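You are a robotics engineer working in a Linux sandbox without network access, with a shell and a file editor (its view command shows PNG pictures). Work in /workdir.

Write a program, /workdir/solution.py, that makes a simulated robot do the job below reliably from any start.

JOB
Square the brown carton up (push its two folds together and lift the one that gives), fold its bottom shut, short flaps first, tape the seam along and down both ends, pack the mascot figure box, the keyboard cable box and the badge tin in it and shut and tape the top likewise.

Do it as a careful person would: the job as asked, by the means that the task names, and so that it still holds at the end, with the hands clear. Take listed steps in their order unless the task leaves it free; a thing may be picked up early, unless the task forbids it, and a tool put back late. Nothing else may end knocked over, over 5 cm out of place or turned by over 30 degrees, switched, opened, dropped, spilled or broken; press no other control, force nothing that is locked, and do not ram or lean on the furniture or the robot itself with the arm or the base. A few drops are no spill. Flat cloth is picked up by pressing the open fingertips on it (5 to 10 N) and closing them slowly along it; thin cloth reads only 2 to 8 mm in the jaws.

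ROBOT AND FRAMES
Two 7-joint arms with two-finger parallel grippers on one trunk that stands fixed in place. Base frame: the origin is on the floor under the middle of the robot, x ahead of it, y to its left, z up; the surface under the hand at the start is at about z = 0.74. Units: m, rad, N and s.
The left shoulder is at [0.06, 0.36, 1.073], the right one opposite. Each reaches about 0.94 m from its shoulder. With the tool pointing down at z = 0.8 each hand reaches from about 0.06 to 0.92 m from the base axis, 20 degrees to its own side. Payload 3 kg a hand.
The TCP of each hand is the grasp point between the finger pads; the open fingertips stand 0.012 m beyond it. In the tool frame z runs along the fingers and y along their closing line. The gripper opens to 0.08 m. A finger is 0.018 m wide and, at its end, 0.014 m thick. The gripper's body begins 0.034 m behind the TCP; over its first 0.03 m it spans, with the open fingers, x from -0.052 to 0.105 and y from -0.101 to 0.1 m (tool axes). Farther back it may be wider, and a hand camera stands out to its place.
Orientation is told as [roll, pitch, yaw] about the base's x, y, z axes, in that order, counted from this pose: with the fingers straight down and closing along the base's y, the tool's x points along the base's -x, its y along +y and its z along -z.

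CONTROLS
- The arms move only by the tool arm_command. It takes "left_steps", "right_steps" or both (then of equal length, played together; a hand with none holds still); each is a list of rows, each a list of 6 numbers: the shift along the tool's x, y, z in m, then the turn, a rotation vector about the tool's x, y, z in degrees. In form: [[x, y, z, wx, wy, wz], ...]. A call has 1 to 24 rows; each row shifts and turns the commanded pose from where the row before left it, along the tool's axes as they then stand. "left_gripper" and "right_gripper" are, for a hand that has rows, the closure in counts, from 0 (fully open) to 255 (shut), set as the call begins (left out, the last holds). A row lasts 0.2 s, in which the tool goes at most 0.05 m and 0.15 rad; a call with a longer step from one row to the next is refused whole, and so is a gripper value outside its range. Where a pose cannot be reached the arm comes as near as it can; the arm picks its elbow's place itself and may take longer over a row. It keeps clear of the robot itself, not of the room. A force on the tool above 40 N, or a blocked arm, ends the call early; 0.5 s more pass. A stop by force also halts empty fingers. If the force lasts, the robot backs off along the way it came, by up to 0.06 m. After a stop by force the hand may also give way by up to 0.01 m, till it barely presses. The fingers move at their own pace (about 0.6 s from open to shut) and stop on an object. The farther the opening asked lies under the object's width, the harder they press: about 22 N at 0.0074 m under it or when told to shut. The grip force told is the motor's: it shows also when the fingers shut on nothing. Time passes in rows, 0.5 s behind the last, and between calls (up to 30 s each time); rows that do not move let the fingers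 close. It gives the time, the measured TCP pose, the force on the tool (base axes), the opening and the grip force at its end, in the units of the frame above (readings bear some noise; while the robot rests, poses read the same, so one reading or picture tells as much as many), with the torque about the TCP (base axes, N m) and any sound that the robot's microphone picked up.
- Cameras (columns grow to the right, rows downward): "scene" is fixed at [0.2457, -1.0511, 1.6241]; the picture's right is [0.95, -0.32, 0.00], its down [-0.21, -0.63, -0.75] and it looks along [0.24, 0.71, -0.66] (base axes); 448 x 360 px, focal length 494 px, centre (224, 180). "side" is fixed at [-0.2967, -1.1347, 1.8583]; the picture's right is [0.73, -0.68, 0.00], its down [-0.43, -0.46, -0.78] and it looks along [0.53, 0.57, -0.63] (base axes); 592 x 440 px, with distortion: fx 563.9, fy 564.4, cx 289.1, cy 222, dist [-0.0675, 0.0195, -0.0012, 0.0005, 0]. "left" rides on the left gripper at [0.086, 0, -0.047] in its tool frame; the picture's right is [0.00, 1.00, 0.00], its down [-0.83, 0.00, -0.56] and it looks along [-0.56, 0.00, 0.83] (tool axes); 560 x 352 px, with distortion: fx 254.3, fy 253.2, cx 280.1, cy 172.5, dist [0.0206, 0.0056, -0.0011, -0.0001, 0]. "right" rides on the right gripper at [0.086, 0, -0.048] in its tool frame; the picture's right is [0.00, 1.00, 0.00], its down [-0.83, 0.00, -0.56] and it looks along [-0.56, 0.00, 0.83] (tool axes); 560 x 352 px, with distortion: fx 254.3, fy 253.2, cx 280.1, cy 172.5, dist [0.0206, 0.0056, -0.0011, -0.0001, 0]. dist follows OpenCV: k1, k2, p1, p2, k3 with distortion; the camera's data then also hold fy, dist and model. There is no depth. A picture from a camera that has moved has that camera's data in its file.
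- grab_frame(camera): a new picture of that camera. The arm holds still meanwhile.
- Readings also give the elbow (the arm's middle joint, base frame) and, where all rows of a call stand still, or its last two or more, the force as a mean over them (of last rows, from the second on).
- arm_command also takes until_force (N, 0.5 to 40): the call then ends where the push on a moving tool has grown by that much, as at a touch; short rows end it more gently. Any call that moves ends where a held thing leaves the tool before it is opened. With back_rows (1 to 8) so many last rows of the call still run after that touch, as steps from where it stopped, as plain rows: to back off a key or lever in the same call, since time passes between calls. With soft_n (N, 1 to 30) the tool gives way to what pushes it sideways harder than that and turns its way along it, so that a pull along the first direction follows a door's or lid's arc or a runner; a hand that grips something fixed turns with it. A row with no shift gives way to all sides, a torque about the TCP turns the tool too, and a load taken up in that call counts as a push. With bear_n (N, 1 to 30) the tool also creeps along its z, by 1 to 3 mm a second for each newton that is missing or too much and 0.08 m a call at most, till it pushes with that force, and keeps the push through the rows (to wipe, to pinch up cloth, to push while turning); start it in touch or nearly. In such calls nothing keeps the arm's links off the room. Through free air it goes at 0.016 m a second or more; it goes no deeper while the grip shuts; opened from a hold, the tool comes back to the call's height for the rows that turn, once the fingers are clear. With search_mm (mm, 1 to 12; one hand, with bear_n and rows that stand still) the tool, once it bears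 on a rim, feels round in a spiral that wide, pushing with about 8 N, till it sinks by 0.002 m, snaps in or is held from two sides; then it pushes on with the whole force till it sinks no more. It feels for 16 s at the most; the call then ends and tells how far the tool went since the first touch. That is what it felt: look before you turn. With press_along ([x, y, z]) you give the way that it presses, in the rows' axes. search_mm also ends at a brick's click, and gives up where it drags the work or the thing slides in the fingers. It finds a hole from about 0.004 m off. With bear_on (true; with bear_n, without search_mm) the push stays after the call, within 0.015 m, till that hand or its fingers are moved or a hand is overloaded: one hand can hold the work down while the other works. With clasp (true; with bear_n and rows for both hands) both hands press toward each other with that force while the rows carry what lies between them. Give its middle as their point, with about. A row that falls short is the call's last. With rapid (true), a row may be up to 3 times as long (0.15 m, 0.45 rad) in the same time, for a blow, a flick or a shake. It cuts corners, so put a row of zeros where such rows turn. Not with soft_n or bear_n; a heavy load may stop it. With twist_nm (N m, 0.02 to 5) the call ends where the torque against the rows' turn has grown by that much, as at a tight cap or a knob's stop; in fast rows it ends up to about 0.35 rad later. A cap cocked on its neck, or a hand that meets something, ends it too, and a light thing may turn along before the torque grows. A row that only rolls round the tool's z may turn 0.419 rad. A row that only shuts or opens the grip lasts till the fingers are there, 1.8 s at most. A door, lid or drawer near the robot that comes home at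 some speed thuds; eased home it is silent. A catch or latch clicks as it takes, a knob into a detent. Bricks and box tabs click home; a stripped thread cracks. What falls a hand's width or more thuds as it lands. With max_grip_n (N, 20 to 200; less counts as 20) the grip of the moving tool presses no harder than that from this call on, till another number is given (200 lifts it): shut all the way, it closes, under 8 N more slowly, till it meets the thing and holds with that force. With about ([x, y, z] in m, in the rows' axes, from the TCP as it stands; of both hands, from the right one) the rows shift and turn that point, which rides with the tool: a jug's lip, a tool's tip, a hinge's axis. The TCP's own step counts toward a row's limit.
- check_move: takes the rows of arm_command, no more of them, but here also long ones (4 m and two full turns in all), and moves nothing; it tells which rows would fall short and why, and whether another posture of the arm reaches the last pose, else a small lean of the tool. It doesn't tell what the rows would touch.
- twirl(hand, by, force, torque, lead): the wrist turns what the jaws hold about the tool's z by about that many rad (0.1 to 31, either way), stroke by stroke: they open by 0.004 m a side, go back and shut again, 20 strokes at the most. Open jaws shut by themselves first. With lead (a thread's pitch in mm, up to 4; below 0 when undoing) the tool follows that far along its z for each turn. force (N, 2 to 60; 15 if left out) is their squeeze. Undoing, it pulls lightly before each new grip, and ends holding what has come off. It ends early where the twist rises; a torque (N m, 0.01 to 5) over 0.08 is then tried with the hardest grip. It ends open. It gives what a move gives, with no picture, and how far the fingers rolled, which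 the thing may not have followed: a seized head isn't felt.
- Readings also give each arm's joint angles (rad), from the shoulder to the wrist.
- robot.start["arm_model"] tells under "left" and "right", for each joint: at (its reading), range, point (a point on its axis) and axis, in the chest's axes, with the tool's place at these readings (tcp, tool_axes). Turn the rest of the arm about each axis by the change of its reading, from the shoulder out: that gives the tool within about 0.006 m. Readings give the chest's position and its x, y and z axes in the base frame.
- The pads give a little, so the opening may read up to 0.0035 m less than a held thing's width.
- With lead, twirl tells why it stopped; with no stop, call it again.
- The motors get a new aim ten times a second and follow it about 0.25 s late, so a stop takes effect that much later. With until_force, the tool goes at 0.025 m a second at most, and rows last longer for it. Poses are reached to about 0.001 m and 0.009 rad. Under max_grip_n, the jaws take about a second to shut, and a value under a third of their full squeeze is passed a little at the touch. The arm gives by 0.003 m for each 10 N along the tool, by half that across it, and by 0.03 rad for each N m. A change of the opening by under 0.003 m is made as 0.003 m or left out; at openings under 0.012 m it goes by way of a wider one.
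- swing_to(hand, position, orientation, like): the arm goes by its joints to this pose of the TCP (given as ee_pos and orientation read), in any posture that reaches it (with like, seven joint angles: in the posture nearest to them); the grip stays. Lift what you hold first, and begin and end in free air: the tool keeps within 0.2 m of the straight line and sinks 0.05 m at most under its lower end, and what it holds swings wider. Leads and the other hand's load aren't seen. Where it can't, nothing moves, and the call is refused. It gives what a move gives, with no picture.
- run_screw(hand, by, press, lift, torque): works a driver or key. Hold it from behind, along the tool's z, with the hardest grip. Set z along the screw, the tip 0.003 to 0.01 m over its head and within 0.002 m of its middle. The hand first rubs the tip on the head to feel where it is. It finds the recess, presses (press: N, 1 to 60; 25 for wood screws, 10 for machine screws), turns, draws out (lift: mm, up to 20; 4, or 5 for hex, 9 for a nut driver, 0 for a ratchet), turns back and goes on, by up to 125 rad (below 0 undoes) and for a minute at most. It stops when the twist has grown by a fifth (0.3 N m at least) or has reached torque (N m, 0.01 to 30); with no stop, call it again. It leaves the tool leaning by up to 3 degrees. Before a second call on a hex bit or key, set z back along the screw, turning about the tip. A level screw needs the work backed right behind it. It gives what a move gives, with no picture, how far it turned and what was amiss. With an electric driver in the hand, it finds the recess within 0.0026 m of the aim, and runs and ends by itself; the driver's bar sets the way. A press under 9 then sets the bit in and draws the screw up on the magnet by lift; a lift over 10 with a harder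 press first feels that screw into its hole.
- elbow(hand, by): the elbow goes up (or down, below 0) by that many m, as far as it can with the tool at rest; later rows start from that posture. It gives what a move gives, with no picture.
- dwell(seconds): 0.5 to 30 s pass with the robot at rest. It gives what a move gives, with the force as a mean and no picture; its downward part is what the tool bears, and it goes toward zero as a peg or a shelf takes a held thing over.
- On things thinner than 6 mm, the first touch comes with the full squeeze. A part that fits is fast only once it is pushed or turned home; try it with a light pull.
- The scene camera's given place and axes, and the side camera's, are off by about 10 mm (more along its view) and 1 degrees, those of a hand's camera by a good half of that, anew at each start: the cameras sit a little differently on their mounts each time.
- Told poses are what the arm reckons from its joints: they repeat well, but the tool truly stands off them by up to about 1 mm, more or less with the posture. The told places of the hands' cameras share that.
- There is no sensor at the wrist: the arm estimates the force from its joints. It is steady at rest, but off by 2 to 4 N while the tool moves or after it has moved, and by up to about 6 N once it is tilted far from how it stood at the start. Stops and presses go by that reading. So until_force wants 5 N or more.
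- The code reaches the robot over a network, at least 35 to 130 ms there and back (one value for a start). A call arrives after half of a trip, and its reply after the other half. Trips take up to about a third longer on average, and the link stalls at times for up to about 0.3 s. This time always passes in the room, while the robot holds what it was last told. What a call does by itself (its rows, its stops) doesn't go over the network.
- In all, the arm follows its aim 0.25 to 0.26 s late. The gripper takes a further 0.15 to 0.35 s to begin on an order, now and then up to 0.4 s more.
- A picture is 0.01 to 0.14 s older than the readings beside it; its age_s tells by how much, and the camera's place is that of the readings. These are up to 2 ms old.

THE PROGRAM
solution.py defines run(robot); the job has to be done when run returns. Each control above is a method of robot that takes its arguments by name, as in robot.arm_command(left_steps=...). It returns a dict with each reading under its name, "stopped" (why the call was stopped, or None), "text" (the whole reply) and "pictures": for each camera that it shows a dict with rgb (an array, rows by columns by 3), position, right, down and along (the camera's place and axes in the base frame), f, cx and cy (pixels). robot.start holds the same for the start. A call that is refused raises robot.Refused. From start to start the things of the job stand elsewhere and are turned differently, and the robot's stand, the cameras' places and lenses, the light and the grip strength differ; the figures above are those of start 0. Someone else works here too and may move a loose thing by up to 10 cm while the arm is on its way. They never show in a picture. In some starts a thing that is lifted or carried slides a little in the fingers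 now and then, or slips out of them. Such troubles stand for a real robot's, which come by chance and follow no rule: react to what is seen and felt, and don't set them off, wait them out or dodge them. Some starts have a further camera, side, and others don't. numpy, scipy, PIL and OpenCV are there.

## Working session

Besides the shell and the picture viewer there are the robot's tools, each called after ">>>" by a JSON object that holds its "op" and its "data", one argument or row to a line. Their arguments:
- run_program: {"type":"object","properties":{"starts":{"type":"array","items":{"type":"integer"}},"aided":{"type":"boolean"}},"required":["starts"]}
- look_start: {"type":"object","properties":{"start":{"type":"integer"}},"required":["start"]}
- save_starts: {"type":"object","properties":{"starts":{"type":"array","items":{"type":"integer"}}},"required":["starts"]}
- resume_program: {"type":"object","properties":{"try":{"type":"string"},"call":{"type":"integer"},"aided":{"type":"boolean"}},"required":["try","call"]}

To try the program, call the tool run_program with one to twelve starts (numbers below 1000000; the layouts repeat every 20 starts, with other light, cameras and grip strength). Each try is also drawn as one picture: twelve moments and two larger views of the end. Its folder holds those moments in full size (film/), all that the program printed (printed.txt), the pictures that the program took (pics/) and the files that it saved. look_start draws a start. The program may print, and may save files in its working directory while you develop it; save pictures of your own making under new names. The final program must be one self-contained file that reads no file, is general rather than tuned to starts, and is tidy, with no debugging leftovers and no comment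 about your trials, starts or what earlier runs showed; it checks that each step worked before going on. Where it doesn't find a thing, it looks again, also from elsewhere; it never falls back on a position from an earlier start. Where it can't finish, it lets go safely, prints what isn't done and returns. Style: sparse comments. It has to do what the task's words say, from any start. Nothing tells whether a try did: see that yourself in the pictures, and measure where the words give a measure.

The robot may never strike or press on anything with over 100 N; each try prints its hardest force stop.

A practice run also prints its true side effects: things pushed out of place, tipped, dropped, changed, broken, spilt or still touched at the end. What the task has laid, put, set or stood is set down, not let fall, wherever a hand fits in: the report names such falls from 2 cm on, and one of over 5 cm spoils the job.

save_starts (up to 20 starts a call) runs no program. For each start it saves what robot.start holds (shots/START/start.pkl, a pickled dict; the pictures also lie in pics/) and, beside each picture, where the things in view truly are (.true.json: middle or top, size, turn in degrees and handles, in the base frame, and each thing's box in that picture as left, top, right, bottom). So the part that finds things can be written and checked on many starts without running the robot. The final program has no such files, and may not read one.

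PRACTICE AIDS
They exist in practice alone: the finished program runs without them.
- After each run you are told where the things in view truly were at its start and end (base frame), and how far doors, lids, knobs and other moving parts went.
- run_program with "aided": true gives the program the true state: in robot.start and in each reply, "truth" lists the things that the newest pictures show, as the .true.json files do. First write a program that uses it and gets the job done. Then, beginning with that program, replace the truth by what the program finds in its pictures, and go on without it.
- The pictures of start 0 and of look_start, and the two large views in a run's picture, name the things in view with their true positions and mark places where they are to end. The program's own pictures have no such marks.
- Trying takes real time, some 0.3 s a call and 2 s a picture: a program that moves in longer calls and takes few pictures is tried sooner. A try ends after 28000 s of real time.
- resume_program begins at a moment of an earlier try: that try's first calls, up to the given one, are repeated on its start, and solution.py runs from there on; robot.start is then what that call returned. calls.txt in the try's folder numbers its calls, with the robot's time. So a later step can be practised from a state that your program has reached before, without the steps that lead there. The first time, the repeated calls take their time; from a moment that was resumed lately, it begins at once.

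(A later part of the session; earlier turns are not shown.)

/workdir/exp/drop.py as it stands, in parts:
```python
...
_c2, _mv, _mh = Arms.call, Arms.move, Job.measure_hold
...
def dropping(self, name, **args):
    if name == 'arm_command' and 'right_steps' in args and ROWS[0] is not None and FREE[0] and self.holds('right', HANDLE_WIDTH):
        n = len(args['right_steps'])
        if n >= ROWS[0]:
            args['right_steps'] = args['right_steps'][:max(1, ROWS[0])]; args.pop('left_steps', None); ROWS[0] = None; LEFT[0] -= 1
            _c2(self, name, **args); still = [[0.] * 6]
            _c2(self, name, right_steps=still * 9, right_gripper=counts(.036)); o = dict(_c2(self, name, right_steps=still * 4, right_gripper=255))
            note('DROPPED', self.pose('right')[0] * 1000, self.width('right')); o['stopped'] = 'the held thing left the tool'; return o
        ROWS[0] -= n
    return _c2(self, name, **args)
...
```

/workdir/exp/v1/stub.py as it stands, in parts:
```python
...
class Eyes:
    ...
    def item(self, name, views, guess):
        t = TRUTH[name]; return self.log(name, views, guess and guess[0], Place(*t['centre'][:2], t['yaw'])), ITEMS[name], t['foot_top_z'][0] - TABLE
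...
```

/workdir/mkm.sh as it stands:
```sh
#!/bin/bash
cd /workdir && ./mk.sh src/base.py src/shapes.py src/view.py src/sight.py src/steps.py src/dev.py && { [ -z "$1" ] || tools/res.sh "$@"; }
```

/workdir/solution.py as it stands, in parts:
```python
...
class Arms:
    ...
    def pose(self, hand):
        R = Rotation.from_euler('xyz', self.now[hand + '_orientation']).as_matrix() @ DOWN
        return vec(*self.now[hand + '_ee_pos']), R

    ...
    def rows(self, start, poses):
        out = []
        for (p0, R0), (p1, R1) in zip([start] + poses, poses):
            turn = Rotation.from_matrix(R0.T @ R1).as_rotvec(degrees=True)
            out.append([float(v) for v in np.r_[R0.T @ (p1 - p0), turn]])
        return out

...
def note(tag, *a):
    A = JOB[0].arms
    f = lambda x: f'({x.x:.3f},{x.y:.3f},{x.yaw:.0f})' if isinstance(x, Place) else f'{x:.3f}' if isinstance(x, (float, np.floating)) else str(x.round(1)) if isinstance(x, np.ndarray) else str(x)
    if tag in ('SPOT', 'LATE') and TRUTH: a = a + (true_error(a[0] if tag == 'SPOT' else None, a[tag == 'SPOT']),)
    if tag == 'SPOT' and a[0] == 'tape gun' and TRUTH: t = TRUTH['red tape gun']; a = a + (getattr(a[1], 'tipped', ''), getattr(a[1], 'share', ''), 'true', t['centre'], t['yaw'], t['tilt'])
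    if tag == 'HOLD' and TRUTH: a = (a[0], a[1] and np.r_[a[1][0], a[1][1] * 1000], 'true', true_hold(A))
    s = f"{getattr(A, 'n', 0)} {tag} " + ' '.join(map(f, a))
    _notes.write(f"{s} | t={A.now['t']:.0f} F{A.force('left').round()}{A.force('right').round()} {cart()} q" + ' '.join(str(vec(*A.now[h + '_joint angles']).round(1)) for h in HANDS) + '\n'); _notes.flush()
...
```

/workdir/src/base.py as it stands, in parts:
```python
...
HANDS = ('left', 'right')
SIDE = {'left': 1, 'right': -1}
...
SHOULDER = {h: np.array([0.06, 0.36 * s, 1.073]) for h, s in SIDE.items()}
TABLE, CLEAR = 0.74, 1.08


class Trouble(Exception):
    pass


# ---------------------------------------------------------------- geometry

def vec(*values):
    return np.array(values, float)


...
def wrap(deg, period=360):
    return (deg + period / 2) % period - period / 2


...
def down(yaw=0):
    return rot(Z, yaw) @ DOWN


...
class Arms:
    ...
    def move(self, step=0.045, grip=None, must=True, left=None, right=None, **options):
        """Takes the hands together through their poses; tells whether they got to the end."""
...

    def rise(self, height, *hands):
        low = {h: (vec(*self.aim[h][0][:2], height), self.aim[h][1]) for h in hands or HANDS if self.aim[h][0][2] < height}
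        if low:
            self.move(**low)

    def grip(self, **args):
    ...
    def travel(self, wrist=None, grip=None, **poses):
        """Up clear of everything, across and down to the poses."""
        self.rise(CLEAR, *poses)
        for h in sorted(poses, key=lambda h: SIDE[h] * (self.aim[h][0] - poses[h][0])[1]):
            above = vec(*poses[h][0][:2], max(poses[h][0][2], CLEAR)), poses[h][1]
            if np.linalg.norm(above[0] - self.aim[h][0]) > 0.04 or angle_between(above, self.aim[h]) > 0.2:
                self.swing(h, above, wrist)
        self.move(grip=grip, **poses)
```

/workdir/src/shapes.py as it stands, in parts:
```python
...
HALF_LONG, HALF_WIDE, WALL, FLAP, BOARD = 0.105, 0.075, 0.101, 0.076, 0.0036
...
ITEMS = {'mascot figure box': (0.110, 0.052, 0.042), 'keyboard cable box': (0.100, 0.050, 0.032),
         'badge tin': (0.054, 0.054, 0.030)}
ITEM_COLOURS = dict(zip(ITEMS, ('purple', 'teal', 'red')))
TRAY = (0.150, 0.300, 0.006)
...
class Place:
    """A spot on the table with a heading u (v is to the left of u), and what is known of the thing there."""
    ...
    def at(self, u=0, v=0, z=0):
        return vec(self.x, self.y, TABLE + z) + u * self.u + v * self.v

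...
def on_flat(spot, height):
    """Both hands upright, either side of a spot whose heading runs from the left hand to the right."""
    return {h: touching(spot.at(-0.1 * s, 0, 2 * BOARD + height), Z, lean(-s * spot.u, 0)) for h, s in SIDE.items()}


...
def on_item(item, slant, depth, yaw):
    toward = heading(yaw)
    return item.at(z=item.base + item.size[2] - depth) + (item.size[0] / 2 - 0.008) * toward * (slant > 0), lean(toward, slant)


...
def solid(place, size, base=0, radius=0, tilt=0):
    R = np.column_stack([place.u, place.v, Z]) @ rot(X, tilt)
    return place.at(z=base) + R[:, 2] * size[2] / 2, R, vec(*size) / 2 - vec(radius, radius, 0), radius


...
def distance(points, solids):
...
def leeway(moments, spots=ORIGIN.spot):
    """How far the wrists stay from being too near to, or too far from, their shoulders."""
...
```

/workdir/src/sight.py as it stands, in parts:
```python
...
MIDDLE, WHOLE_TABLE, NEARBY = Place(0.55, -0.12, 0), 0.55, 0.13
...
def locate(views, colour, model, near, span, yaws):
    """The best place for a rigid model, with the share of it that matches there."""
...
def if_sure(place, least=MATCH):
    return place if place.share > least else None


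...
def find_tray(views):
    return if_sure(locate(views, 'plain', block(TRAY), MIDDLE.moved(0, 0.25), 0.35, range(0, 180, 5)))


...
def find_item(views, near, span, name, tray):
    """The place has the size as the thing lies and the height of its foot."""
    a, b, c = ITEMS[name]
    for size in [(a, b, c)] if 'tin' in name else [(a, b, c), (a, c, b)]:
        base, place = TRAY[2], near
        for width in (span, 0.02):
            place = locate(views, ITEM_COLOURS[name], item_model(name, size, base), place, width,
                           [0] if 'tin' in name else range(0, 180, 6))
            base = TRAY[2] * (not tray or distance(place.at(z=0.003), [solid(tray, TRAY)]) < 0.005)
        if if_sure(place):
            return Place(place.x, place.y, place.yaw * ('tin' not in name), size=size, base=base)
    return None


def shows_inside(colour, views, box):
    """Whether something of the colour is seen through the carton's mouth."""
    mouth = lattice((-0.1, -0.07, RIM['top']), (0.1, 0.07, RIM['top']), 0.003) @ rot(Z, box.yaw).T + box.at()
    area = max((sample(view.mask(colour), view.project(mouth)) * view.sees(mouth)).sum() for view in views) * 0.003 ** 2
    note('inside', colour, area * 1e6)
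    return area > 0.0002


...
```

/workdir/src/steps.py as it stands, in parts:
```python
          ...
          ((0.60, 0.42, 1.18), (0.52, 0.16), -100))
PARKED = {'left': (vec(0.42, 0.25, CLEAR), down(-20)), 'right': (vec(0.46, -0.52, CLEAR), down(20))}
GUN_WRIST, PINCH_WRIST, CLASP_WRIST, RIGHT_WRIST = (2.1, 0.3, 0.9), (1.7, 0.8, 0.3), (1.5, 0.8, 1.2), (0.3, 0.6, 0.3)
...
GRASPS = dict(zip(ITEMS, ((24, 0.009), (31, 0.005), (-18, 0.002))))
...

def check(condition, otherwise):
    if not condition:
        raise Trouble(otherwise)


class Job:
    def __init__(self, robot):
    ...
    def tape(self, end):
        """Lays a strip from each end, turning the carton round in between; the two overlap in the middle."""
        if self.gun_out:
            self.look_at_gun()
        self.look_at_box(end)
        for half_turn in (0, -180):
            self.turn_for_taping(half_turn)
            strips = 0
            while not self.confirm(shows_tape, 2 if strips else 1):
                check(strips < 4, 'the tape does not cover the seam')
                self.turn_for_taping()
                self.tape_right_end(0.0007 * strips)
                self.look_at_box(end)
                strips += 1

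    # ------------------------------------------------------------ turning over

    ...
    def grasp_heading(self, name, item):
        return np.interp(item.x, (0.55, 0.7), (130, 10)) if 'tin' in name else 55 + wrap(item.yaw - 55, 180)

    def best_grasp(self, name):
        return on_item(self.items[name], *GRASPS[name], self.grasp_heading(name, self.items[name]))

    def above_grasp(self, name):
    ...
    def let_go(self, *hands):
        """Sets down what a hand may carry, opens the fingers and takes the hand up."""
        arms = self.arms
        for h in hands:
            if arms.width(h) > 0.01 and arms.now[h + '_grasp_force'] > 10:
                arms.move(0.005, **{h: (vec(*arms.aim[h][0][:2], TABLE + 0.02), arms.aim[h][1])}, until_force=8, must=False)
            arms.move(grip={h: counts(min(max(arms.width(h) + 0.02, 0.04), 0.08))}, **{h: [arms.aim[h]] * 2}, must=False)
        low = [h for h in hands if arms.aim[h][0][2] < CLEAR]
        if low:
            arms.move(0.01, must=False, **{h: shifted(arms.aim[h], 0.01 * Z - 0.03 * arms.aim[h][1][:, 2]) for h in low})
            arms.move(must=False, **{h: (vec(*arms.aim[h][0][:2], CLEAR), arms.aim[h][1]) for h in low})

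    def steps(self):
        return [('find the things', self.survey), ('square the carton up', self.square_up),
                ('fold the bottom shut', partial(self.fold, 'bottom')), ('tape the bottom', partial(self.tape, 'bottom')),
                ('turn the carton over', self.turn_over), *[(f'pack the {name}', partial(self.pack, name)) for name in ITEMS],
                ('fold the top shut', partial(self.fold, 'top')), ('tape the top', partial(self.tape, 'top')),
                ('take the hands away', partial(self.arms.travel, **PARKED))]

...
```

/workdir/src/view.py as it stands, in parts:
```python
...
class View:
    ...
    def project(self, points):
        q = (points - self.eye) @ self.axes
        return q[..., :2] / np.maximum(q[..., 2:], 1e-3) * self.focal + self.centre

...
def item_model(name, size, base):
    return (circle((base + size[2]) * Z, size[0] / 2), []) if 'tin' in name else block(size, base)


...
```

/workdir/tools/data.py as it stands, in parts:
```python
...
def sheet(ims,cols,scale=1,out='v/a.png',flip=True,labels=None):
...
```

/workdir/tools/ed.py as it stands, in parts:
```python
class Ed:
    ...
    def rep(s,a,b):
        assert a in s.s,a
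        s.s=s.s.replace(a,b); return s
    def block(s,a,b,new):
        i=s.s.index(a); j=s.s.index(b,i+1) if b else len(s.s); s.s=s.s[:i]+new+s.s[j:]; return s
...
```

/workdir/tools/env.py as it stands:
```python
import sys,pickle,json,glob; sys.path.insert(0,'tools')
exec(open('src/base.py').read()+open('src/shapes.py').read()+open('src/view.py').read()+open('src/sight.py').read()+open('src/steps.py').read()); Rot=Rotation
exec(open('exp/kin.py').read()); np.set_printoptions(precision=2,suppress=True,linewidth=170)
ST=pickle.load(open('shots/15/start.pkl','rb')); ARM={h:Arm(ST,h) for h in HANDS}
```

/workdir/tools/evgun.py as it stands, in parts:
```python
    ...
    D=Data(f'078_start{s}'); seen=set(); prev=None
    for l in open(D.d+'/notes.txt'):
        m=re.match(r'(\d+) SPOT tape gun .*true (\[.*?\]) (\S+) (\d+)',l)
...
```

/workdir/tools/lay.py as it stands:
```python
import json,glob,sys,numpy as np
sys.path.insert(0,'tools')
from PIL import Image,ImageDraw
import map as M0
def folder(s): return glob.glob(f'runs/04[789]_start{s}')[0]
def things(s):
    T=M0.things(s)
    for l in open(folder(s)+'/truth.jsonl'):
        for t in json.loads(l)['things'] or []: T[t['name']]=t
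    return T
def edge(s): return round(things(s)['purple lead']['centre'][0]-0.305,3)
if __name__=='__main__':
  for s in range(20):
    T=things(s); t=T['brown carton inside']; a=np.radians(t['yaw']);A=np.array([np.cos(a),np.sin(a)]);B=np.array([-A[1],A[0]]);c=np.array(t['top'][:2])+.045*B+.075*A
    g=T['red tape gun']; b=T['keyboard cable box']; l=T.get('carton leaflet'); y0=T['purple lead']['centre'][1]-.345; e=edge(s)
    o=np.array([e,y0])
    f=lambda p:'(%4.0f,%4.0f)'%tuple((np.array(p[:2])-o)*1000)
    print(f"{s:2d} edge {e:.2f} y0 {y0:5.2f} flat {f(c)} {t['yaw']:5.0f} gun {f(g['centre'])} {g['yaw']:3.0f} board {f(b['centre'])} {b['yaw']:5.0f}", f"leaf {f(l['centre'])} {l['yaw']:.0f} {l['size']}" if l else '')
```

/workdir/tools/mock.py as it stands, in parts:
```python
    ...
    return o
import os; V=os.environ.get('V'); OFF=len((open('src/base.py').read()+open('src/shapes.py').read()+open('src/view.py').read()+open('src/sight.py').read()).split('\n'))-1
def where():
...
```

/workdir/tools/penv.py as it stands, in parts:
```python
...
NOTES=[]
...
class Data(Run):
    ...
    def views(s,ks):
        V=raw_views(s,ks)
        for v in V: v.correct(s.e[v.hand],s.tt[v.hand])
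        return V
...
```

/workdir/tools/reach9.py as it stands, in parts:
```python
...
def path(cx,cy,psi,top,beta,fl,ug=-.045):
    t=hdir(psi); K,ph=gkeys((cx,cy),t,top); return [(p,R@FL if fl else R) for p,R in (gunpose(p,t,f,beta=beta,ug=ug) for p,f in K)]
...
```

```bash
cd /workdir && grep -n "==== keyb" runs/076_start51/notes.txt | cut -c1-40; awk '/==== keyb/{f=1} f' runs/076_start51/notes.txt | grep -v " share " | sed -e 's/ | t=.* q\[/ q[/' -e 's/\] \[.*//' | cut -c1-170 | head -40; for r in 073 074 076; do grep -H -E "left the tool|HEARD" runs/${r}_*/notes.txt | sed -e 's/ | t=.*//' -e 's/notes.txt//' | cut -c1-150; done
```

```text
169:346 ==== keyb | t=550 F[ 0. -2. -0.]
346 ==== keyb q[ 0.6 -0.1  0.   2.1  0.   1.2 -0.5
349 SPOT carton (0.532,-0.083,88) err 1,0,0.2 q[ 0.6 -0.1  0.   2.1  0.   1.2 -0.5
349 home (0.533,-0.083,88) 0.030 0.031 q[ 0.6 -0.1  0.   2.1  0.   1.2 -0.5
354 SPOT keyboard cable box (0.601,0.173,84) err 0,1,0.4 q[ 0.6  0.2 -0.2  2.  -0.2  1.1 -1.1
354 drag 0.012 (0.597,0.169,0) 0.012 q[ 0.6  0.2 -0.2  2.  -0.2  1.1 -1.1
356 LATE (0.601,0.172,84) 0.003 err -1,1,-0.4 q[ 0.3  0.4 -0.2  2.1  0.9  0.8 -2.2
360 STOP stopped in row 8 (left hand): the held thing left the tool; the commanded pose is now the measured one [] q[ 0.3  0.1 -0.2  2.1  0.7  1.  -2. 
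360 HEARD thud q[ 0.3  0.1 -0.2  2.1  0.7  1.  -2. 
360 picked keyboard cable box 0.039 q[ 0.3  0.1 -0.2  2.1  0.7  1.  -2. 
361 LATE (0.532,-0.081,88) 0.002 err 2,0,-0.1 q[ 0.3  0.1 -0.2  2.1  0.7  1.  -2. 
368 SPOT carton (0.532,-0.083,88) err 1,0,0.2 q[ 0.7 -0.1 -0.1  2.1  0.   1.2 -0.4
368 inside teal 0.000 q[ 0.7 -0.1 -0.1  2.1  0.   1.2 -0.4
373 SPOT carton (0.533,-0.082,88) err 1,-0,-0.0 q[ 0.4  0.1  0.1  1.8  0.1  1.4 -0.6
373 inside teal 0.000 q[ 0.4  0.1  0.1  1.8  0.1  1.4 -0.6
373 home (0.533,-0.083,88) 0.030 0.030 q[ 0.4  0.1  0.1  1.8  0.1  1.4 -0.6
378 SPOT keyboard cable box (0.714,0.295,109) err 34,-35,-88.0 q[ 0.6  0.2 -0.2  2.  -0.2  1.1 -1.1
382 SPOT keyboard cable box (0.694,0.247,17) err 1,-5,-0.5 q[ 0.3  0.4 -0.2  1.5 -0.1  1.3 -1.1
386 SPOT keyboard cable box (0.692,0.248,18) err -2,-4,0.8 q[ 0.2  0.2  0.   1.9 -0.2  0.9 -2.6
386 drag 0.006 (0.710,0.251,0) 0.008 q[ 0.2  0.2  0.   1.9 -0.2  0.9 -2.6
388 LATE (0.687,0.254,15) 0.014 err -5,3,-2.4 q[ 0.1  1.   0.   0.9  0.2  1.6 -2.8
393 STOP None ['left hand out of reach, approached as far as the arm canrow 7 (row 7: the arm is stretched; short by 0.045 m and 0.0 rad)'] q[ 0.   1.1  0.1  0.5  0.2  2.
393 TROUBLE left hand out of reach, approached as far as the arm can q[ 0.   1.1  0.1  0.5  0.2  2.1 -2.7
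396 STOP None ['left hand out of reach, approached as far as the arm canrow 1 (row 1: the arm is stretched; short by 0.008 m and 0.0 rad)'] q[ 0.   1.1  0.1  0.5  0.2  2.
397 STOP None ['left hand out of reach, approached as far as the arm canrow 1 (row 1: the arm is stretched; short by 0.038 m and 0.0 rad)'] q[ 0.   1.1  0.1  0.5  0.2  2.
398 STOP None ['left hand out of reach, approached as far as the arm canrow 1 (row 1: the arm is stretched; short by 0.034 m and 0.0 rad)'] q[ 0.   1.   0.1  0.5  0.2  2.
398 TROUBLE left hand out of reach, approached as far as the arm can q[ 0.   1.   0.1  0.5  0.2  2.1 -2.7
401 STOP None ['left hand out of reach, approached as far as the arm canrow 1 (row 1: the arm is stretched; short by 0.009 m and 0.0 rad)'] q[ 0.   1.   0.1  0.5  0.1  2.
402 STOP None ['left hand out of reach, approached as far as the arm canrow 1 (row 1: the arm is stretched; short by 0.028 m and 0.0 rad)'] q[ 0.   1.   0.1  0.5  0.1  2.
403 STOP None ['left hand out of reach, approached as far as the arm canrow 1 (row 1: the arm is stretched; short by 0.025 m and 0.0 rad)'] q[ 0.   1.   0.1  0.5  0.1  2.
403 TROUBLE left hand out of reach, approached as far as the arm can q[ 0.   1.   0.1  0.5  0.1  2.1 -2.7
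406 STOP None ['left hand out of reach, approached as far as the arm canrow 1 (row 1: the arm is stretched; short by 0.008 m and 0.0 rad)'] q[ 0.   1.   0.1  0.4  0.1  2.
407 STOP None ['left hand out of reach, approached as far as the arm canrow 1 (row 1: the arm is stretched; short by 0.019 m and 0.0 rad)'] q[ 0.   1.   0.1  0.4  0.1  2.
408 STOP None ['left hand out of reach, approached as far as the arm canrow 1 (row 1: the arm is stretched; short by 0.01 m and 0.0 rad)'] q[ 0.   1.   0.2  0.5  0.1  2.2
408 TROUBLE left hand out of reach, approached as far as the arm can q[ 0.   1.   0.2  0.5  0.1  2.2 -2.7
411 STOP None ['left hand out of reach, approached as far as the arm canrow 1 (row 1: the arm is stretched; short by 0.009 m and 0.0 rad)'] q[ 0.   1.   0.2  0.5  0.1  2.
412 STOP None ['left hand out of reach, approached as far as the arm canrow 1 (row 1: the arm is stretched; short by 0.005 m and 0.0 rad)'] q[ 0.   1.   0.2  0.5  0.1  2.
418 SPOT carton (0.532,-0.083,88) err 0,0,0.2 q[ 0.6 -0.1 -0.   2.1  0.   1.2 -0.5
418 inside teal 0.000 q[ 0.6 -0.1 -0.   2.1  0.   1.2 -0.5
423 SPOT carton (0.533,-0.082,88) err 1,-0,-0.0 q[ 0.4  0.1  0.1  1.8  0.1  1.4 -0.6
423 inside teal 0.000 q[ 0.4  0.1  0.1  1.8  0.1  1.4 -0.6
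runs/073_start20/:345 STOP stopped in row 4 (left hand): the held thing left the tool; the commanded pose is now the measured one []
runs/073_start20/:345 TROUBLE stopped in row 4 (left hand): the held thing left the tool; the commanded pose is now the measured one
runs/073_start20/:391 STOP stopped in row 4 (left hand): the held thing left the tool; the commanded pose is now the measured one []
runs/073_start20/:391 TROUBLE stopped in row 4 (left hand): the held thing left the tool; the commanded pose is now the measured one
runs/074_start20/:363 STOP stopped in row 19 (left hand): the held thing left the tool; the commanded pose is now the measured one []
runs/074_start20/:363 HEARD thud
runs/074_start23/:599 STOP stopped in row 24 (right hand): the held thing left the tool; the commanded pose is now the measured one []
runs/074_start25/:141 STOP stopped in row 4 (right hand): the held thing left the tool; the commanded pose is now the measured one []
runs/074_start25/:141 TROUBLE stopped in row 4 (right hand): the held thing left the tool; the commanded pose is now the measured one
runs/074_start31/:471 STOP stopped in row 4 (right hand): the held thing left the tool; the commanded pose is now the measured one []
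runs/074_start31/:471 TROUBLE stopped in row 4 (right hand): the held thing left the tool; the commanded pose is now the measured one
runs/074_start35/:591 STOP stopped in row 4 (right hand): the held thing left the tool; the commanded pose is now the measured one []
runs/074_start35/:591 TROUBLE stopped in row 4 (right hand): the held thing left the tool; the commanded pose is now the measured one
runs/076_start33/:571 STOP stopped in row 7 (right hand): the held thing left the tool; the commanded pose is now the measured one []
runs/076_start33/:571 TROUBLE stopped in row 7 (right hand): the held thing left the tool; the commanded pose is now the measured one
runs/076_start39/:153 STOP stopped in row 4 (right hand): the held thing left the tool; the commanded pose is now the measured one []
runs/076_start39/:262 STOP stopped in row 4 (right hand): the held thing left the tool; the commanded pose is now the measured one []
runs/076_start43/:214 STOP stopped in row 6 (right hand): the held thing left the tool; the commanded pose is now the measured one []
runs/076_start51/:360 STOP stopped in row 8 (left hand): the held thing left the tool; the commanded pose is now the measured one []
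runs/076_start51/:360 HEARD thud
```

```bash
cd /workdir && grep -E "cable|late" runs/076_start51/looks.jsonl | tail -4 | cut -c1-420; awk '/==== keyb/{f=1} f' runs/076_start51/notes.txt | grep " share teal" | sed -e 's/ | t=.*//' | head -20 | paste - - - -; grep -E "^ *(389|39[0-2]) " runs/076_start51/calls.txt | cut -c1-260; cat tools/data.py; tail -30 runs/076_start51/printed.txt | cut -c1-200
```

```text
["keyboard cable box", 375, 386, {"x": 0.601084282344326, "y": 0.1731041939312154, "yaw": 84.38913106411249, "size": [0.1, 0.05, 0.032], "base": 0.006}, {"x": 0.6916191288355117, "y": 0.24751598880804074, "yaw": 17.754482992692942, "size": [0.1, 0.05, 0.032], "base": 0.0}]
["late", 387, 388, {"x": 0.6916191288355117, "y": 0.24751598880804074, "yaw": 17.754482992692942, "size": [0.1, 0.05, 0.032], "base": 0.0}, null]
["keyboard cable box", 425, 428, {"x": 0.6916191288355117, "y": 0.24751598880804074, "yaw": 17.754482992692942, "size": [0.1, 0.05, 0.032], "base": 0.0}, {"x": 0.6914127540893783, "y": 0.2471942579137687, "yaw": 17.93138739327086, "size": [0.1, 0.05, 0.032], "base": 0.0}]
["late", 429, 430, {"x": 0.6914127540893783, "y": 0.2471942579137687, "yaw": 17.93138739327086, "size": [0.1, 0.05, 0.032], "base": 0.0}, null]
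354 share teal 0.863	354 share teal 0.863	356 share teal 0.728	356 share teal 0.731
378 share teal 0.616	378 share teal 0.615	382 share teal 0.519	382 share teal 0.520
382 share teal 0.601	382 share teal 0.616	386 share teal 0.697	386 share teal 0.668
388 share teal 0.447	388 share teal 0.456	388 share teal 0.533	388 share teal 0.656
428 share teal 0.596	428 share teal 0.609	430 share teal 0.429	430 share teal 0.457
389 606.8 s arm_command
390 608.8 s arm_command
391 610.3 s arm_command
392 611.7 s arm_command
import glob,json,os,cv2,numpy as np
class Run:
    def __init__(s,name):
        s.d='runs/'+name if os.path.isdir('runs/'+name) else glob.glob('runs/'+name+'*')[0]
        fs=sorted(glob.glob(s.d+'/pics/*.png'),key=lambda f:int(os.path.basename(f).split('_')[0])); s.log=[json.loads(l) for l in open(s.d+'/truth.jsonl')]
        s.log=[dict(l,k=l.get('k',i)) for i,l in enumerate(s.log)]
        ks=[l['k'] for l in s.log]; s.files=dict(zip(ks,fs[len(fs)-len(ks):])); s.truth={l['k']:{t['name']:t for t in l['things'] or []} for l in s.log}
        s.widths={l["k"]:l["w"] for l in s.log if "w" in l}
        s.looks=[json.loads(l) for l in open(s.d+'/looks.jsonl')] if os.path.exists(s.d+'/looks.jsonl') else []
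    def cam(s,k): return s.files[k].split('_')[-1][:-4]
    def picture(s,k):
        f=s.files[k]; c=json.load(open(f[:-4]+'.json')); c['rgb']=cv2.imread(f)[...,::-1].copy(); return c
def sheet(ims,cols,scale=1,out='v/a.png',flip=True,labels=None):
    o=[]
    for k,i in enumerate(ims):
        i=np.ascontiguousarray(i[...,::-1] if i.ndim==3 else np.dstack([i]*3)).astype(np.uint8)
        if flip: i=cv2.rotate(i,cv2.ROTATE_180)
        if scale!=1: i=cv2.resize(i,None,fx=scale,fy=scale,interpolation=cv2.INTER_AREA if scale<1 else cv2.INTER_CUBIC)
        if labels: cv2.putText(i,str(labels[k]),(4,14),0,.5,(255,255,255))
        o.append(i)
    h,w=max(i.shape[0] for i in o),max(i.shape[1] for i in o); o=[np.pad(i,((0,h-i.shape[0]),(0,w-i.shape[1]),(0,0))) for i in o]
    o+=[o[0]*0]*(-len(o)%cols); cv2.imwrite(out,np.vstack([np.hstack(o[i:i+cols]) for i in range(0,len(o),cols)]))
Could not pack the keyboard cable box: left hand out of reach, approached as far as the arm can
Could not pack the keyboard cable box: left hand out of reach, approached as far as the arm can
Could not pack the keyboard cable box: left hand out of reach, approached as far as the arm can
Could not pack the keyboard cable box: left hand out of reach, approached as far as the arm can
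Could not pack the keyboard cable box: left hand out of reach, approached as far as the arm can
NOT DONE keyb
```

```bash
cd /workdir && cat > /tmp/c.py <<'E'
exec(open('tools/penv.py').read())
D=Data('076_start51'); ims=[]
for k in (378,382,386,388,428):
    v=D.views([k])[0]; t=D.truth[k].get('keyboard cable box'); print(k,t and {a:t[a] for a in t if a!='box'})
    q=v.project(vec(.692,.247,.76)); x,y=q.astype(int); im=np.pad(v.rgb,((100,100),(100,100),(0,0)))[y+20:y+180,x:x+200]; ims.append(im)
    for size in ((.1,.05,.032),(.1,.032,.05)):
      for base in (0,.003,.006):
        p=locate([v],'teal',item_model('box',size,base),Place(.692,.247,18),.13,range(0,180,6)); print('   ',size,base,round(p.x,3),round(p.y,3),round(p.yaw),round(p.share,2))
sheet(ims,3,2)
E
python3 /tmp/c.py
```

```text
378 {'name': 'keyboard cable box', 'centre': [0.692, 0.252, 0.77], 'size': [0.1, 0.05, 0.032], 'yaw': -163.0, 'tilt': 83, 'foot_top_z': [0.74, 0.799]}
    (0.1, 0.05, 0.032) 0 0.722 0.297 96 0.56
    (0.1, 0.05, 0.032) 0.003 0.713 0.295 108 0.61
    (0.1, 0.05, 0.032) 0.006 0.721 0.296 95 0.55
    (0.1, 0.032, 0.05) 0 0.688 0.253 17 0.66
    (0.1, 0.032, 0.05) 0.003 0.691 0.253 18 0.65
    (0.1, 0.032, 0.05) 0.006 0.689 0.253 18 0.64
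382 {'name': 'keyboard cable box', 'centre': [0.692, 0.252, 0.77], 'size': [0.1, 0.05, 0.032], 'yaw': -163.0, 'tilt': 83, 'foot_top_z': [0.74, 0.799]}
    (0.1, 0.05, 0.032) 0 0.691 0.247 0 0.41
    (0.1, 0.05, 0.032) 0.003 0.693 0.237 18 0.44
    (0.1, 0.05, 0.032) 0.006 0.697 0.239 18 0.52
    (0.1, 0.032, 0.05) 0 0.694 0.247 16 0.63
    (0.1, 0.032, 0.05) 0.003 0.694 0.248 16 0.63
    (0.1, 0.032, 0.05) 0.006 0.694 0.249 17 0.6
386 {'name': 'keyboard cable box', 'centre': [0.692, 0.252, 0.77], 'size': [0.1, 0.05, 0.032], 'yaw': -163.0, 'tilt': 83, 'foot_top_z': [0.74, 0.799]}
    (0.1, 0.05, 0.032) 0 0.692 0.248 18 0.67
    (0.1, 0.05, 0.032) 0.003 0.692 0.247 18 0.69
    (0.1, 0.05, 0.032) 0.006 0.692 0.247 18 0.7
    (0.1, 0.032, 0.05) 0 0.69 0.255 17 0.88
    (0.1, 0.032, 0.05) 0.003 0.691 0.255 17 0.87
    (0.1, 0.032, 0.05) 0.006 0.691 0.255 18 0.86
388 {'name': 'keyboard cable box', 'centre': [0.692, 0.252, 0.77], 'size': [0.1, 0.05, 0.032], 'yaw': -163.0, 'tilt': 83, 'foot_top_z': [0.74, 0.799]}
    (0.1, 0.05, 0.032) 0 0.623 0.241 18 0.47
    (0.1, 0.05, 0.032) 0.003 0.607 0.244 4 0.46
    (0.1, 0.05, 0.032) 0.006 0.634 0.245 18 0.44
    (0.1, 0.032, 0.05) 0 0.665 0.248 16 0.53
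    (0.1, 0.032, 0.05) 0.003 0.683 0.252 18 0.56
    (0.1, 0.032, 0.05) 0.006 0.687 0.252 16 0.56
428 {'name': 'keyboard cable box', 'centre': [0.691, 0.251, 0.77], 'size': [0.1, 0.05, 0.032], 'yaw': -162.0, 'tilt': 83, 'foot_top_z': [0.74, 0.799]}
    (0.1, 0.05, 0.032) 0 0.691 0.247 18 0.62
    (0.1, 0.05, 0.032) 0.003 0.691 0.247 18 0.62
    (0.1, 0.05, 0.032) 0.006 0.692 0.247 18 0.58
    (0.1, 0.032, 0.05) 0 0.689 0.254 18 0.87
    (0.1, 0.032, 0.05) 0.003 0.689 0.254 18 0.85
    (0.1, 0.032, 0.05) 0.006 0.689 0.254 18 0.78
```

View /workdir/v/a.png

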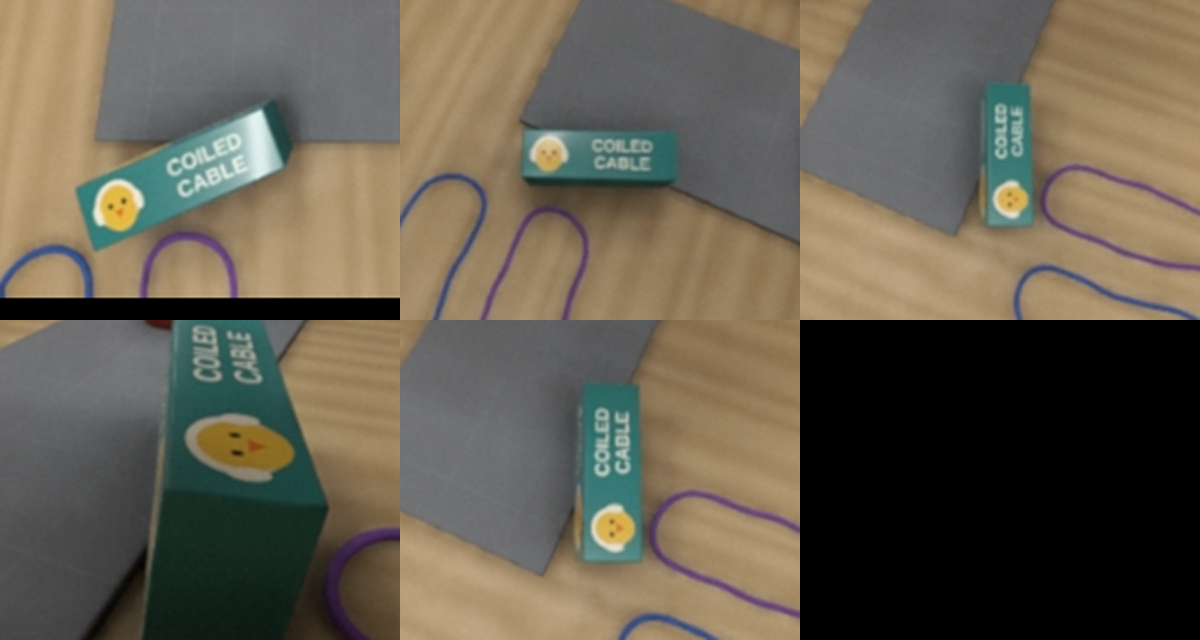

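```bash
cd /workdir && cat > /tmp/d.py <<'E'
exec(open('tools/emu.py').read())
import lay
for s in range(20):
    T=lay.things(s); out=[]
    for n in ITEMS:
        t=T[n]; item=Place(*t['centre'][:2],t['yaw'],size=ITEMS[n],base=.006)
        yaw=np.interp(item.x,(0.55,0.7),(130,10)) if 'tin' in n else 55+wrap(item.yaw-55,180)
        L=[]
        for turn in (0,180):
            p,R=on_item(item,*GRASPS[n],yaw+turn); L.append(int(1000*leeway([{'left':(p,R)},{'left':(vec(np.clip(p[0],.42,.72),p[1],TABLE+.27),R)}])[0]))
        out.append(f'({item.x:.2f},{item.y:.2f},{yaw:.0f}){L}')
    print(s,*out)
E
python3 /tmp/d.py
```

```text
0 (0.45,0.01,-6)[127, 122] (0.46,0.10,-10)[136, 37] (0.48,0.19,130)[188, 88]
1 (0.61,0.19,95)[223, 133] (0.70,0.20,91)[133, 53] (0.80,0.20,10)[73, -35]
2 (0.32,0.14,88)[-17, 118] (0.42,0.13,84)[71, 194] (0.51,0.12,130)[189, 141]
3 (0.61,0.12,96)[227, 95] (0.51,0.12,92)[144, 162] (0.42,0.12,130)[178, 68]
4 (0.51,0.14,97)[135, 179] (0.42,0.14,93)[52, 208] (0.32,0.13,130)[96, 0]
5 (0.41,0.08,22)[204, 90] (0.38,0.17,18)[169, 5] (0.35,0.26,130)[46, -33]
6 (0.73,0.06,90)[82, -19] (0.64,0.07,86)[164, 49] (0.55,0.07,130)[137, 192]
7 (0.58,0.03,90)[213, 69] (0.49,0.04,86)[158, 133] (0.39,0.04,130)[206, 98]
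8 (0.67,0.14,100)[182, 47] (0.57,0.13,96)[189, 115] (0.48,0.12,130)[214, 115]
9 (0.59,0.06,93)[224, 80] (0.49,0.07,89)[146, 144] (0.40,0.07,130)[194, 87]
10 (0.47,0.37,16)[212, -14] (0.49,0.28,12)[172, 1] (0.51,0.19,130)[216, 122]
11 (0.70,0.16,88)[130, 60] (0.60,0.17,84)[214, 146] (0.51,0.18,130)[219, 118]
12 (0.50,0.10,107)[117, 141] (0.41,0.07,103)[54, 178] (0.32,0.05,130)[147, 43]
13 (0.48,0.30,4)[200, -6] (0.48,0.21,0)[163, 4] (0.48,0.12,130)[209, 119]
14 (0.66,0.10,82)[138, 67] (0.57,0.12,78)[222, 154] (0.48,0.14,130)[214, 107]
15 (0.41,0.23,11)[171, -17] (0.42,0.14,7)[207, 37] (0.43,0.04,130)[203, 119]
16 (0.48,0.21,87)[112, 179] (0.57,0.20,84)[214, 185] (0.67,0.19,36)[180, 95]
17 (0.54,0.05,4)[79, 163] (0.54,0.14,1)[91, 87] (0.54,0.24,130)[211, 136]
18 (0.49,0.13,10)[163, 85] (0.48,0.22,6)[173, 4] (0.47,0.32,130)[142, 63]
19 (0.51,0.29,-17)[167, 24] (0.48,0.20,-21)[155, -6] (0.45,0.11,130)[200, 90]
```

```bash
cd /workdir && cat > /tmp/e.py <<'E'
import sys; sys.path.insert(0,'tools')
from ed import Ed
with Ed('src/base.py') as e:
    e.rep("TABLE, CLEAR = 0.74, 1.08\n","TABLE, CLEAR = 0.74, 1.08\nOWN_SIDE = {'left': np.array([0.42, 0.25, CLEAR]), 'right': np.array([0.46, -0.52, CLEAR])}\n")
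    e.rep('''    def rise(self, height, *hands):
        low = {h: (vec(*self.aim[h][0][:2], height), self.aim[h][1]) for h in hands or HANDS if self.aim[h][0][2] < height}
        if low:
            self.move(**low)
''','''    def rise(self, *hands):
        """Takes the hands up clear of everything: straight, or else slanting toward their own sides."""
        for share in (0, 0.15, 0.3):
            low = {h: (vec(*(p + share * (OWN_SIDE[h] - p))[:2], CLEAR), R)
                   for h, (p, R) in self.aim.items() if h in hands and p[2] < CLEAR - 0.001}
            if not low or self.move(must=False, **low):
                return True
        return False
''')
    e.rep("        self.rise(CLEAR, *poses)\n","        check(self.rise(*poses), 'a hand does not get clear')\n")
    e.rep('''class Trouble(Exception):
    pass
''','''class Trouble(Exception):
    pass


def check(condition, otherwise):
    if not condition:
        raise Trouble(otherwise)
''')
with Ed('src/steps.py') as e:
    e.rep('''def check(condition, otherwise):
    if not condition:
        raise Trouble(otherwise)


''','')
    e.rep("PARKED = {'left': (vec(0.42, 0.25, CLEAR), down(-20)), 'right': (vec(0.46, -0.52, CLEAR), down(20))}","PARKED = {h: (OWN_SIDE[h], down(-20 * s)) for h, s in SIDE.items()}")
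    e.rep('''            arms.move(must=False, **{h: (vec(*arms.aim[h][0][:2], CLEAR), arms.aim[h][1]) for h in low})
''','''            arms.rise(*low)
''')
    e.rep('''                strips += 1
''','''                strips += 1
            self.state = 'shut'
''')
    e.rep('''        return np.interp(item.x, (0.55, 0.7), (130, 10)) if 'tin' in name else 55 + wrap(item.yaw - 55, 180)
''','''        """The farther away a thing lies, the more the wrist leans toward the robot."""
        if 'tin' in name:
            return np.interp(item.x, (0.55, 0.7), (130, 10))
        handy = np.interp(item.x, (0.55, 0.75), (55, 165))
        return handy + wrap(item.yaw - handy, 180)
''')
with Ed('src/shapes.py') as e:
    e.rep("spot.at(-0.1 * s, 0, 2 * BOARD + height)","spot.at(-0.11 * s, 0, 2 * BOARD + height)")
with Ed('src/sight.py') as e:
    e.block("    a, b, c = ITEMS[name]\n","def shows_inside",'''    def lying(size):
        base, place = TRAY[2], near
        for width in (span, 0.02):
            place = locate(views, ITEM_COLOURS[name], item_model(name, size, base), place, width,
                           [0] if 'tin' in name else range(0, 180, 6))
            base = TRAY[2] * (not tray or distance(place.at(z=0.003), [solid(tray, TRAY)]) < 0.005)
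        return Place(place.x, place.y, place.yaw * ('tin' not in name), size=size, base=base, share=place.share)

    a, b, c = ITEMS[name]
    flat = lying((a, b, c))
    on_edge = flat if 'tin' in name else lying((a, c, b))
    return if_sure(on_edge if on_edge.share > flat.share + 0.04 else flat)


''')
E
python3 /tmp/e.py; cat tools/ed.py; grep -n "def find_item" -A22 src/sight.py; grep -n "rise(" src/*.py exp/drop.py
```

```text
class Ed:
    def __init__(s,f): s.f=f; s.s=open(f).read()
    def rep(s,a,b):
        assert a in s.s,a
        s.s=s.s.replace(a,b); return s
    def block(s,a,b,new):
        i=s.s.index(a); j=s.s.index(b,i+1) if b else len(s.s); s.s=s.s[:i]+new+s.s[j:]; return s
    def __enter__(s): return s
    def __exit__(s,t,*a):
        if t is None: open(s.f,'w').write(s.s)
96:def find_item(views, near, span, name, tray):
97-    """The place has the size as the thing lies and the height of its foot."""
98-    def lying(size):
99-        base, place = TRAY[2], near
100-        for width in (span, 0.02):
101-            place = locate(views, ITEM_COLOURS[name], item_model(name, size, base), place, width,
102-                           [0] if 'tin' in name else range(0, 180, 6))
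103-            base = TRAY[2] * (not tray or distance(place.at(z=0.003), [solid(tray, TRAY)]) < 0.005)
104-        return Place(place.x, place.y, place.yaw * ('tin' not in name), size=size, base=base, share=place.share)
105-
106-    a, b, c = ITEMS[name]
107-    flat = lying((a, b, c))
108-    on_edge = flat if 'tin' in name else lying((a, c, b))
109-    return if_sure(on_edge if on_edge.share > flat.share + 0.04 else flat)
110-
111-
112-def shows_inside(colour, views, box):
113-    """Whether something of the colour is seen through the carton's mouth."""
114-    mouth = lattice((-0.1, -0.07, RIM['top']), (0.1, 0.07, RIM['top']), 0.003) @ rot(Z, box.yaw).T + box.at()
115-    area = max((sample(view.mask(colour), view.project(mouth)) * view.sees(mouth)).sum() for view in views) * 0.003 ** 2
116-    note('inside', colour, area * 1e6)
117-    return area > 0.0002
118-
src/base.py:176:    def rise(self, *hands):
src/base.py:212:        check(self.rise(*poses), 'a hand does not get clear')
src/steps.py:753:            arms.rise(*low)
```

```bash
cd /workdir && cat > tools/evitem.py <<'E'
exec(open('tools/penv.py').read())
import json
for d in sorted(glob.glob('runs/07[46]_*')):
    D=Data(os.path.basename(d)); out=[]
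    tray=find_tray(D.views(sorted(D.files)[:10]))
    jobs=[(n,sorted(D.files)[:10],MIDDLE,WHOLE_TABLE,'S') for n in list(ITEMS)[:2]]; last=None
    for kind,a,b,near,found in D.looks:
        if kind in list(ITEMS)[:2] or kind=='late' and near and 'size' in near and near['size'][0]>.06:
            name=kind if kind!='late' else last; last=name
            jobs.append((name,[max(k for k in D.files if k<=b)],Place(near['x'],near['y'],near['yaw']),NEARBY,kind[0]))
    for name,ks,near,span,tag in jobs:
        NOTES.clear(); f=find_item(D.views(ks),near,span,name,tray); sh=[n[2] for n in NOTES if n[0]=='share'][1::2]
        t=next((D.truth[k][name] for k in ks if name in D.truth[k]),None)
        bad=f is None or t and (f.size!=ITEMS[name])!=(t['tilt']>45)
        out.append(f"{tag}{name[0]} {sh[0]:.2f}/{sh[1]:.2f}{' BAD' if bad else ''}")
    print(d[5:],*out,sep=' | ',flush=True)
E
time timeout 560 python3 tools/evitem.py
```

```text
074_start20 | Sm 0.87/0.76 | Sk 0.86/0.68 | mm 0.86/0.53 | lm 0.83/0.47 | kk 0.84/0.65 | lk 0.85/0.45 | kk 0.69/0.76 | lk 0.48/0.79
074_start21 | Sm 0.90/0.69 | Sk 0.88/0.77 | mm 0.87/0.57 | lm 0.88/0.41 | kk 0.88/0.72 | lk 0.86/0.49
074_start23 | Sm 0.88/0.70 | Sk 0.91/0.71 | mm 0.85/0.58 | lm 0.88/0.40 | kk 0.86/0.65 | lk 0.81/0.51
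074_start24 | Sm 0.89/0.63 | Sk 0.90/0.67
074_start25 | Sm 0.87/0.73 | Sk 0.87/0.59 | mm 0.83/0.53 | lm 0.81/0.56 | kk 0.88/0.70 | lk 0.78/0.62
074_start26 | Sm 0.84/0.72 | Sk 0.89/0.72 | mm 0.87/0.64 | lm 0.80/0.37 | kk 0.87/0.58 | lk 0.61/0.40
074_start28 | Sm 0.87/0.68 | Sk 0.91/0.73 | mm 0.90/0.65 | lm 0.80/0.43 | kk 0.87/0.54 | lk 0.60/0.47 BAD
074_start29 | Sm 0.89/0.71 | Sk 0.91/0.70 | mm 0.88/0.56 | lm 0.91/0.42 | kk 0.84/0.55 | lk 0.86/0.45
074_start31 | Sm 0.89/0.73 | Sk 0.93/0.69 | mm 0.86/0.74 | lm 0.56/0.38 BAD | kk 0.86/0.70 | lk 0.55/0.51 BAD
074_start35 | Sm 0.87/0.65 | Sk 0.88/0.72 | mm 0.86/0.55 | lm 0.85/0.44 | kk 0.87/0.72 | lk 0.80/0.53
076_start32 | Sm 0.89/0.66 | Sk 0.87/0.63 | mm 0.89/0.70 | lm 0.82/0.56 | kk 0.87/0.59 | lk 0.57/0.54 BAD
076_start33 | Sm 0.86/0.64 | Sk 0.88/0.70 | mm 0.88/0.63 | lm 0.87/0.59 | kk 0.84/0.69 | lk 0.88/0.68
076_start34 | Sm 0.89/0.73 | Sk 0.93/0.66 | mm 0.88/0.75 | lm 0.86/0.46 | kk 0.88/0.68 | lk 0.82/0.45
076_start37 | Sm 0.90/0.75 | Sk 0.86/0.68 | mm 0.86/0.54 | lm 0.88/0.55 | kk 0.84/0.66 | lk 0.83/0.49
076_start38 | Sm 0.88/0.71 | Sk 0.89/0.62 | mm 0.90/0.63 | lm 0.88/0.39 | kk 0.86/0.68 | lk 0.84/0.47
076_start39 | Sm 0.86/0.61 | Sk 0.85/0.63 | mm 0.87/0.56 | lm 0.80/0.41 | kk 0.84/0.65 | lk 0.79/0.43
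076_start43 | Sm 0.89/0.71 | Sk 0.92/0.69
076_start46 | Sm 0.87/0.72 | Sk 0.91/0.72 | mm 0.87/0.61 | lm 0.79/0.44 | kk 0.86/0.66 | lk 0.62/0.45
076_start50 | Sm 0.84/0.57 | Sk 0.84/0.67 | mm 0.88/0.62 | lm 0.89/0.38 | kk 0.85/0.65 | lk 0.87/0.50
076_start51 | Sm 0.88/0.75 | Sk 0.92/0.69 | mm 0.87/0.74 | lm 0.86/0.33 | kk 0.86/0.70 | lk 0.73/0.43 | kk 0.53/0.88 | lk 0.46/0.66 | kk 0.61/0.87 | lk 0.46/0.65
real	2m24.451s
user	2m46.839s
sys	0m2.976s
```

```bash
cd /workdir && for n in mascot keyboard badge; do grep -h "placed $n" runs/07[46]_*/notes.txt | sed -e 's/ | t=.*//' -e 's/.*\[//' -e 's/\]//' | awk '{printf "%s ",$3}'; echo; done
```

```text
98.6 99.1 99.4 98.7 99.6 99.5 98.9 99.4 99. 98.9 98.5 98.7 99.9 100.7 98.1 97.9 99.7 99.5 
103. 95.9 95.3 94.2 95.2 95.7 94.1 95.9 94.2 96. 93.7 95.6 96.2 96.1 95. 94.4 95.3 
143.8 143.6 143.5 140.2 139.9 139.3 142.9 140.8 88.4 87.3 87.6 87.2 87.2 88.1 88.8 87.9 87.8 88.2 87.8 88.6 87.9 87.8 87.9 88.3 88. 
```

```bash
cd /workdir && cat > /tmp/e.py <<'E'
import sys; sys.path.insert(0,'tools')
from ed import Ed
with Ed('src/steps.py') as e:
    e.rep('''        return on_item(self.items[name], *GRASPS[name], self.grasp_heading(name, self.items[name]))
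''','''        item, (slant, depth) = self.items[name], GRASPS[name]
        return on_item(item, slant, depth + 0.85 * (item.size[2] - ITEMS[name][2]), self.grasp_heading(name, item))
''')
E
python3 /tmp/e.py
cat > exp/drop2.py <<'E'
# fault injection for the things: the left hand opens after a random number of free-air rows
IROWS = [None]; IFREE = [False]; DONE = set()
_c3, _mv3, _pk = Arms.call, Arms.move, Job.pick
def mv3(self, step=0.045, *a, **k):
    f = sys._getframe(1).f_code.co_name
    IFREE[0] = step >= 0.03 and f in ('pick', 'put_in') and self.now['left_grasp_force'] > 10 and self.width('left') > .02
    FREE[0] = step >= 0.02 and f in ('tape_right_end', 'roll', 'lay_strip', 'return_gun') and 'until_force' not in k
    try: return _mv(self, step, *a, **k)
    finally: IFREE[0] = FREE[0] = False
def dropping3(self, name, **args):
    if name == 'arm_command' and 'left_steps' in args and IROWS[0] is not None and IFREE[0]:
        n = len(args['left_steps'])
        if n >= IROWS[0]:
            k = max(1, IROWS[0]); rows = args['left_steps']; IROWS[0] = None
            if k > 3: _c3(self, name, left_steps=rows[:k - 3])
            _c3(self, name, left_steps=rows[max(k - 3, 0):k], left_gripper=0); o = dict(_c3(self, name, left_steps=[[0.] * 6] * 5, left_gripper=255))
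            note('IDROPPED', self.pose('left')[0] * 1000, self.width('left')); o['stopped'] = 'the held thing left the tool'; return o
        IROWS[0] -= n
    return _c3(self, name, **args)
def pk(self, name):
    IROWS[0] = None
    if name not in DONE: DONE.add(name); IROWS[0] = RND[0].randint(4, 20); note('IDROP AT', IROWS[0])
    return _pk(self, name)
Arms.call, Arms.move, Job.pick = dropping3, mv3, pk
UNTIL = 'foldT'
E
sed -i 's/counts(.036)/counts(.044)/' exp/drop.py
./mkm.sh && cat exp/drop.py exp/drop2.py >> solution.py && python3 -c "
import ast;ast.parse(open('solution.py').read())"
```

```text
(no output)
```

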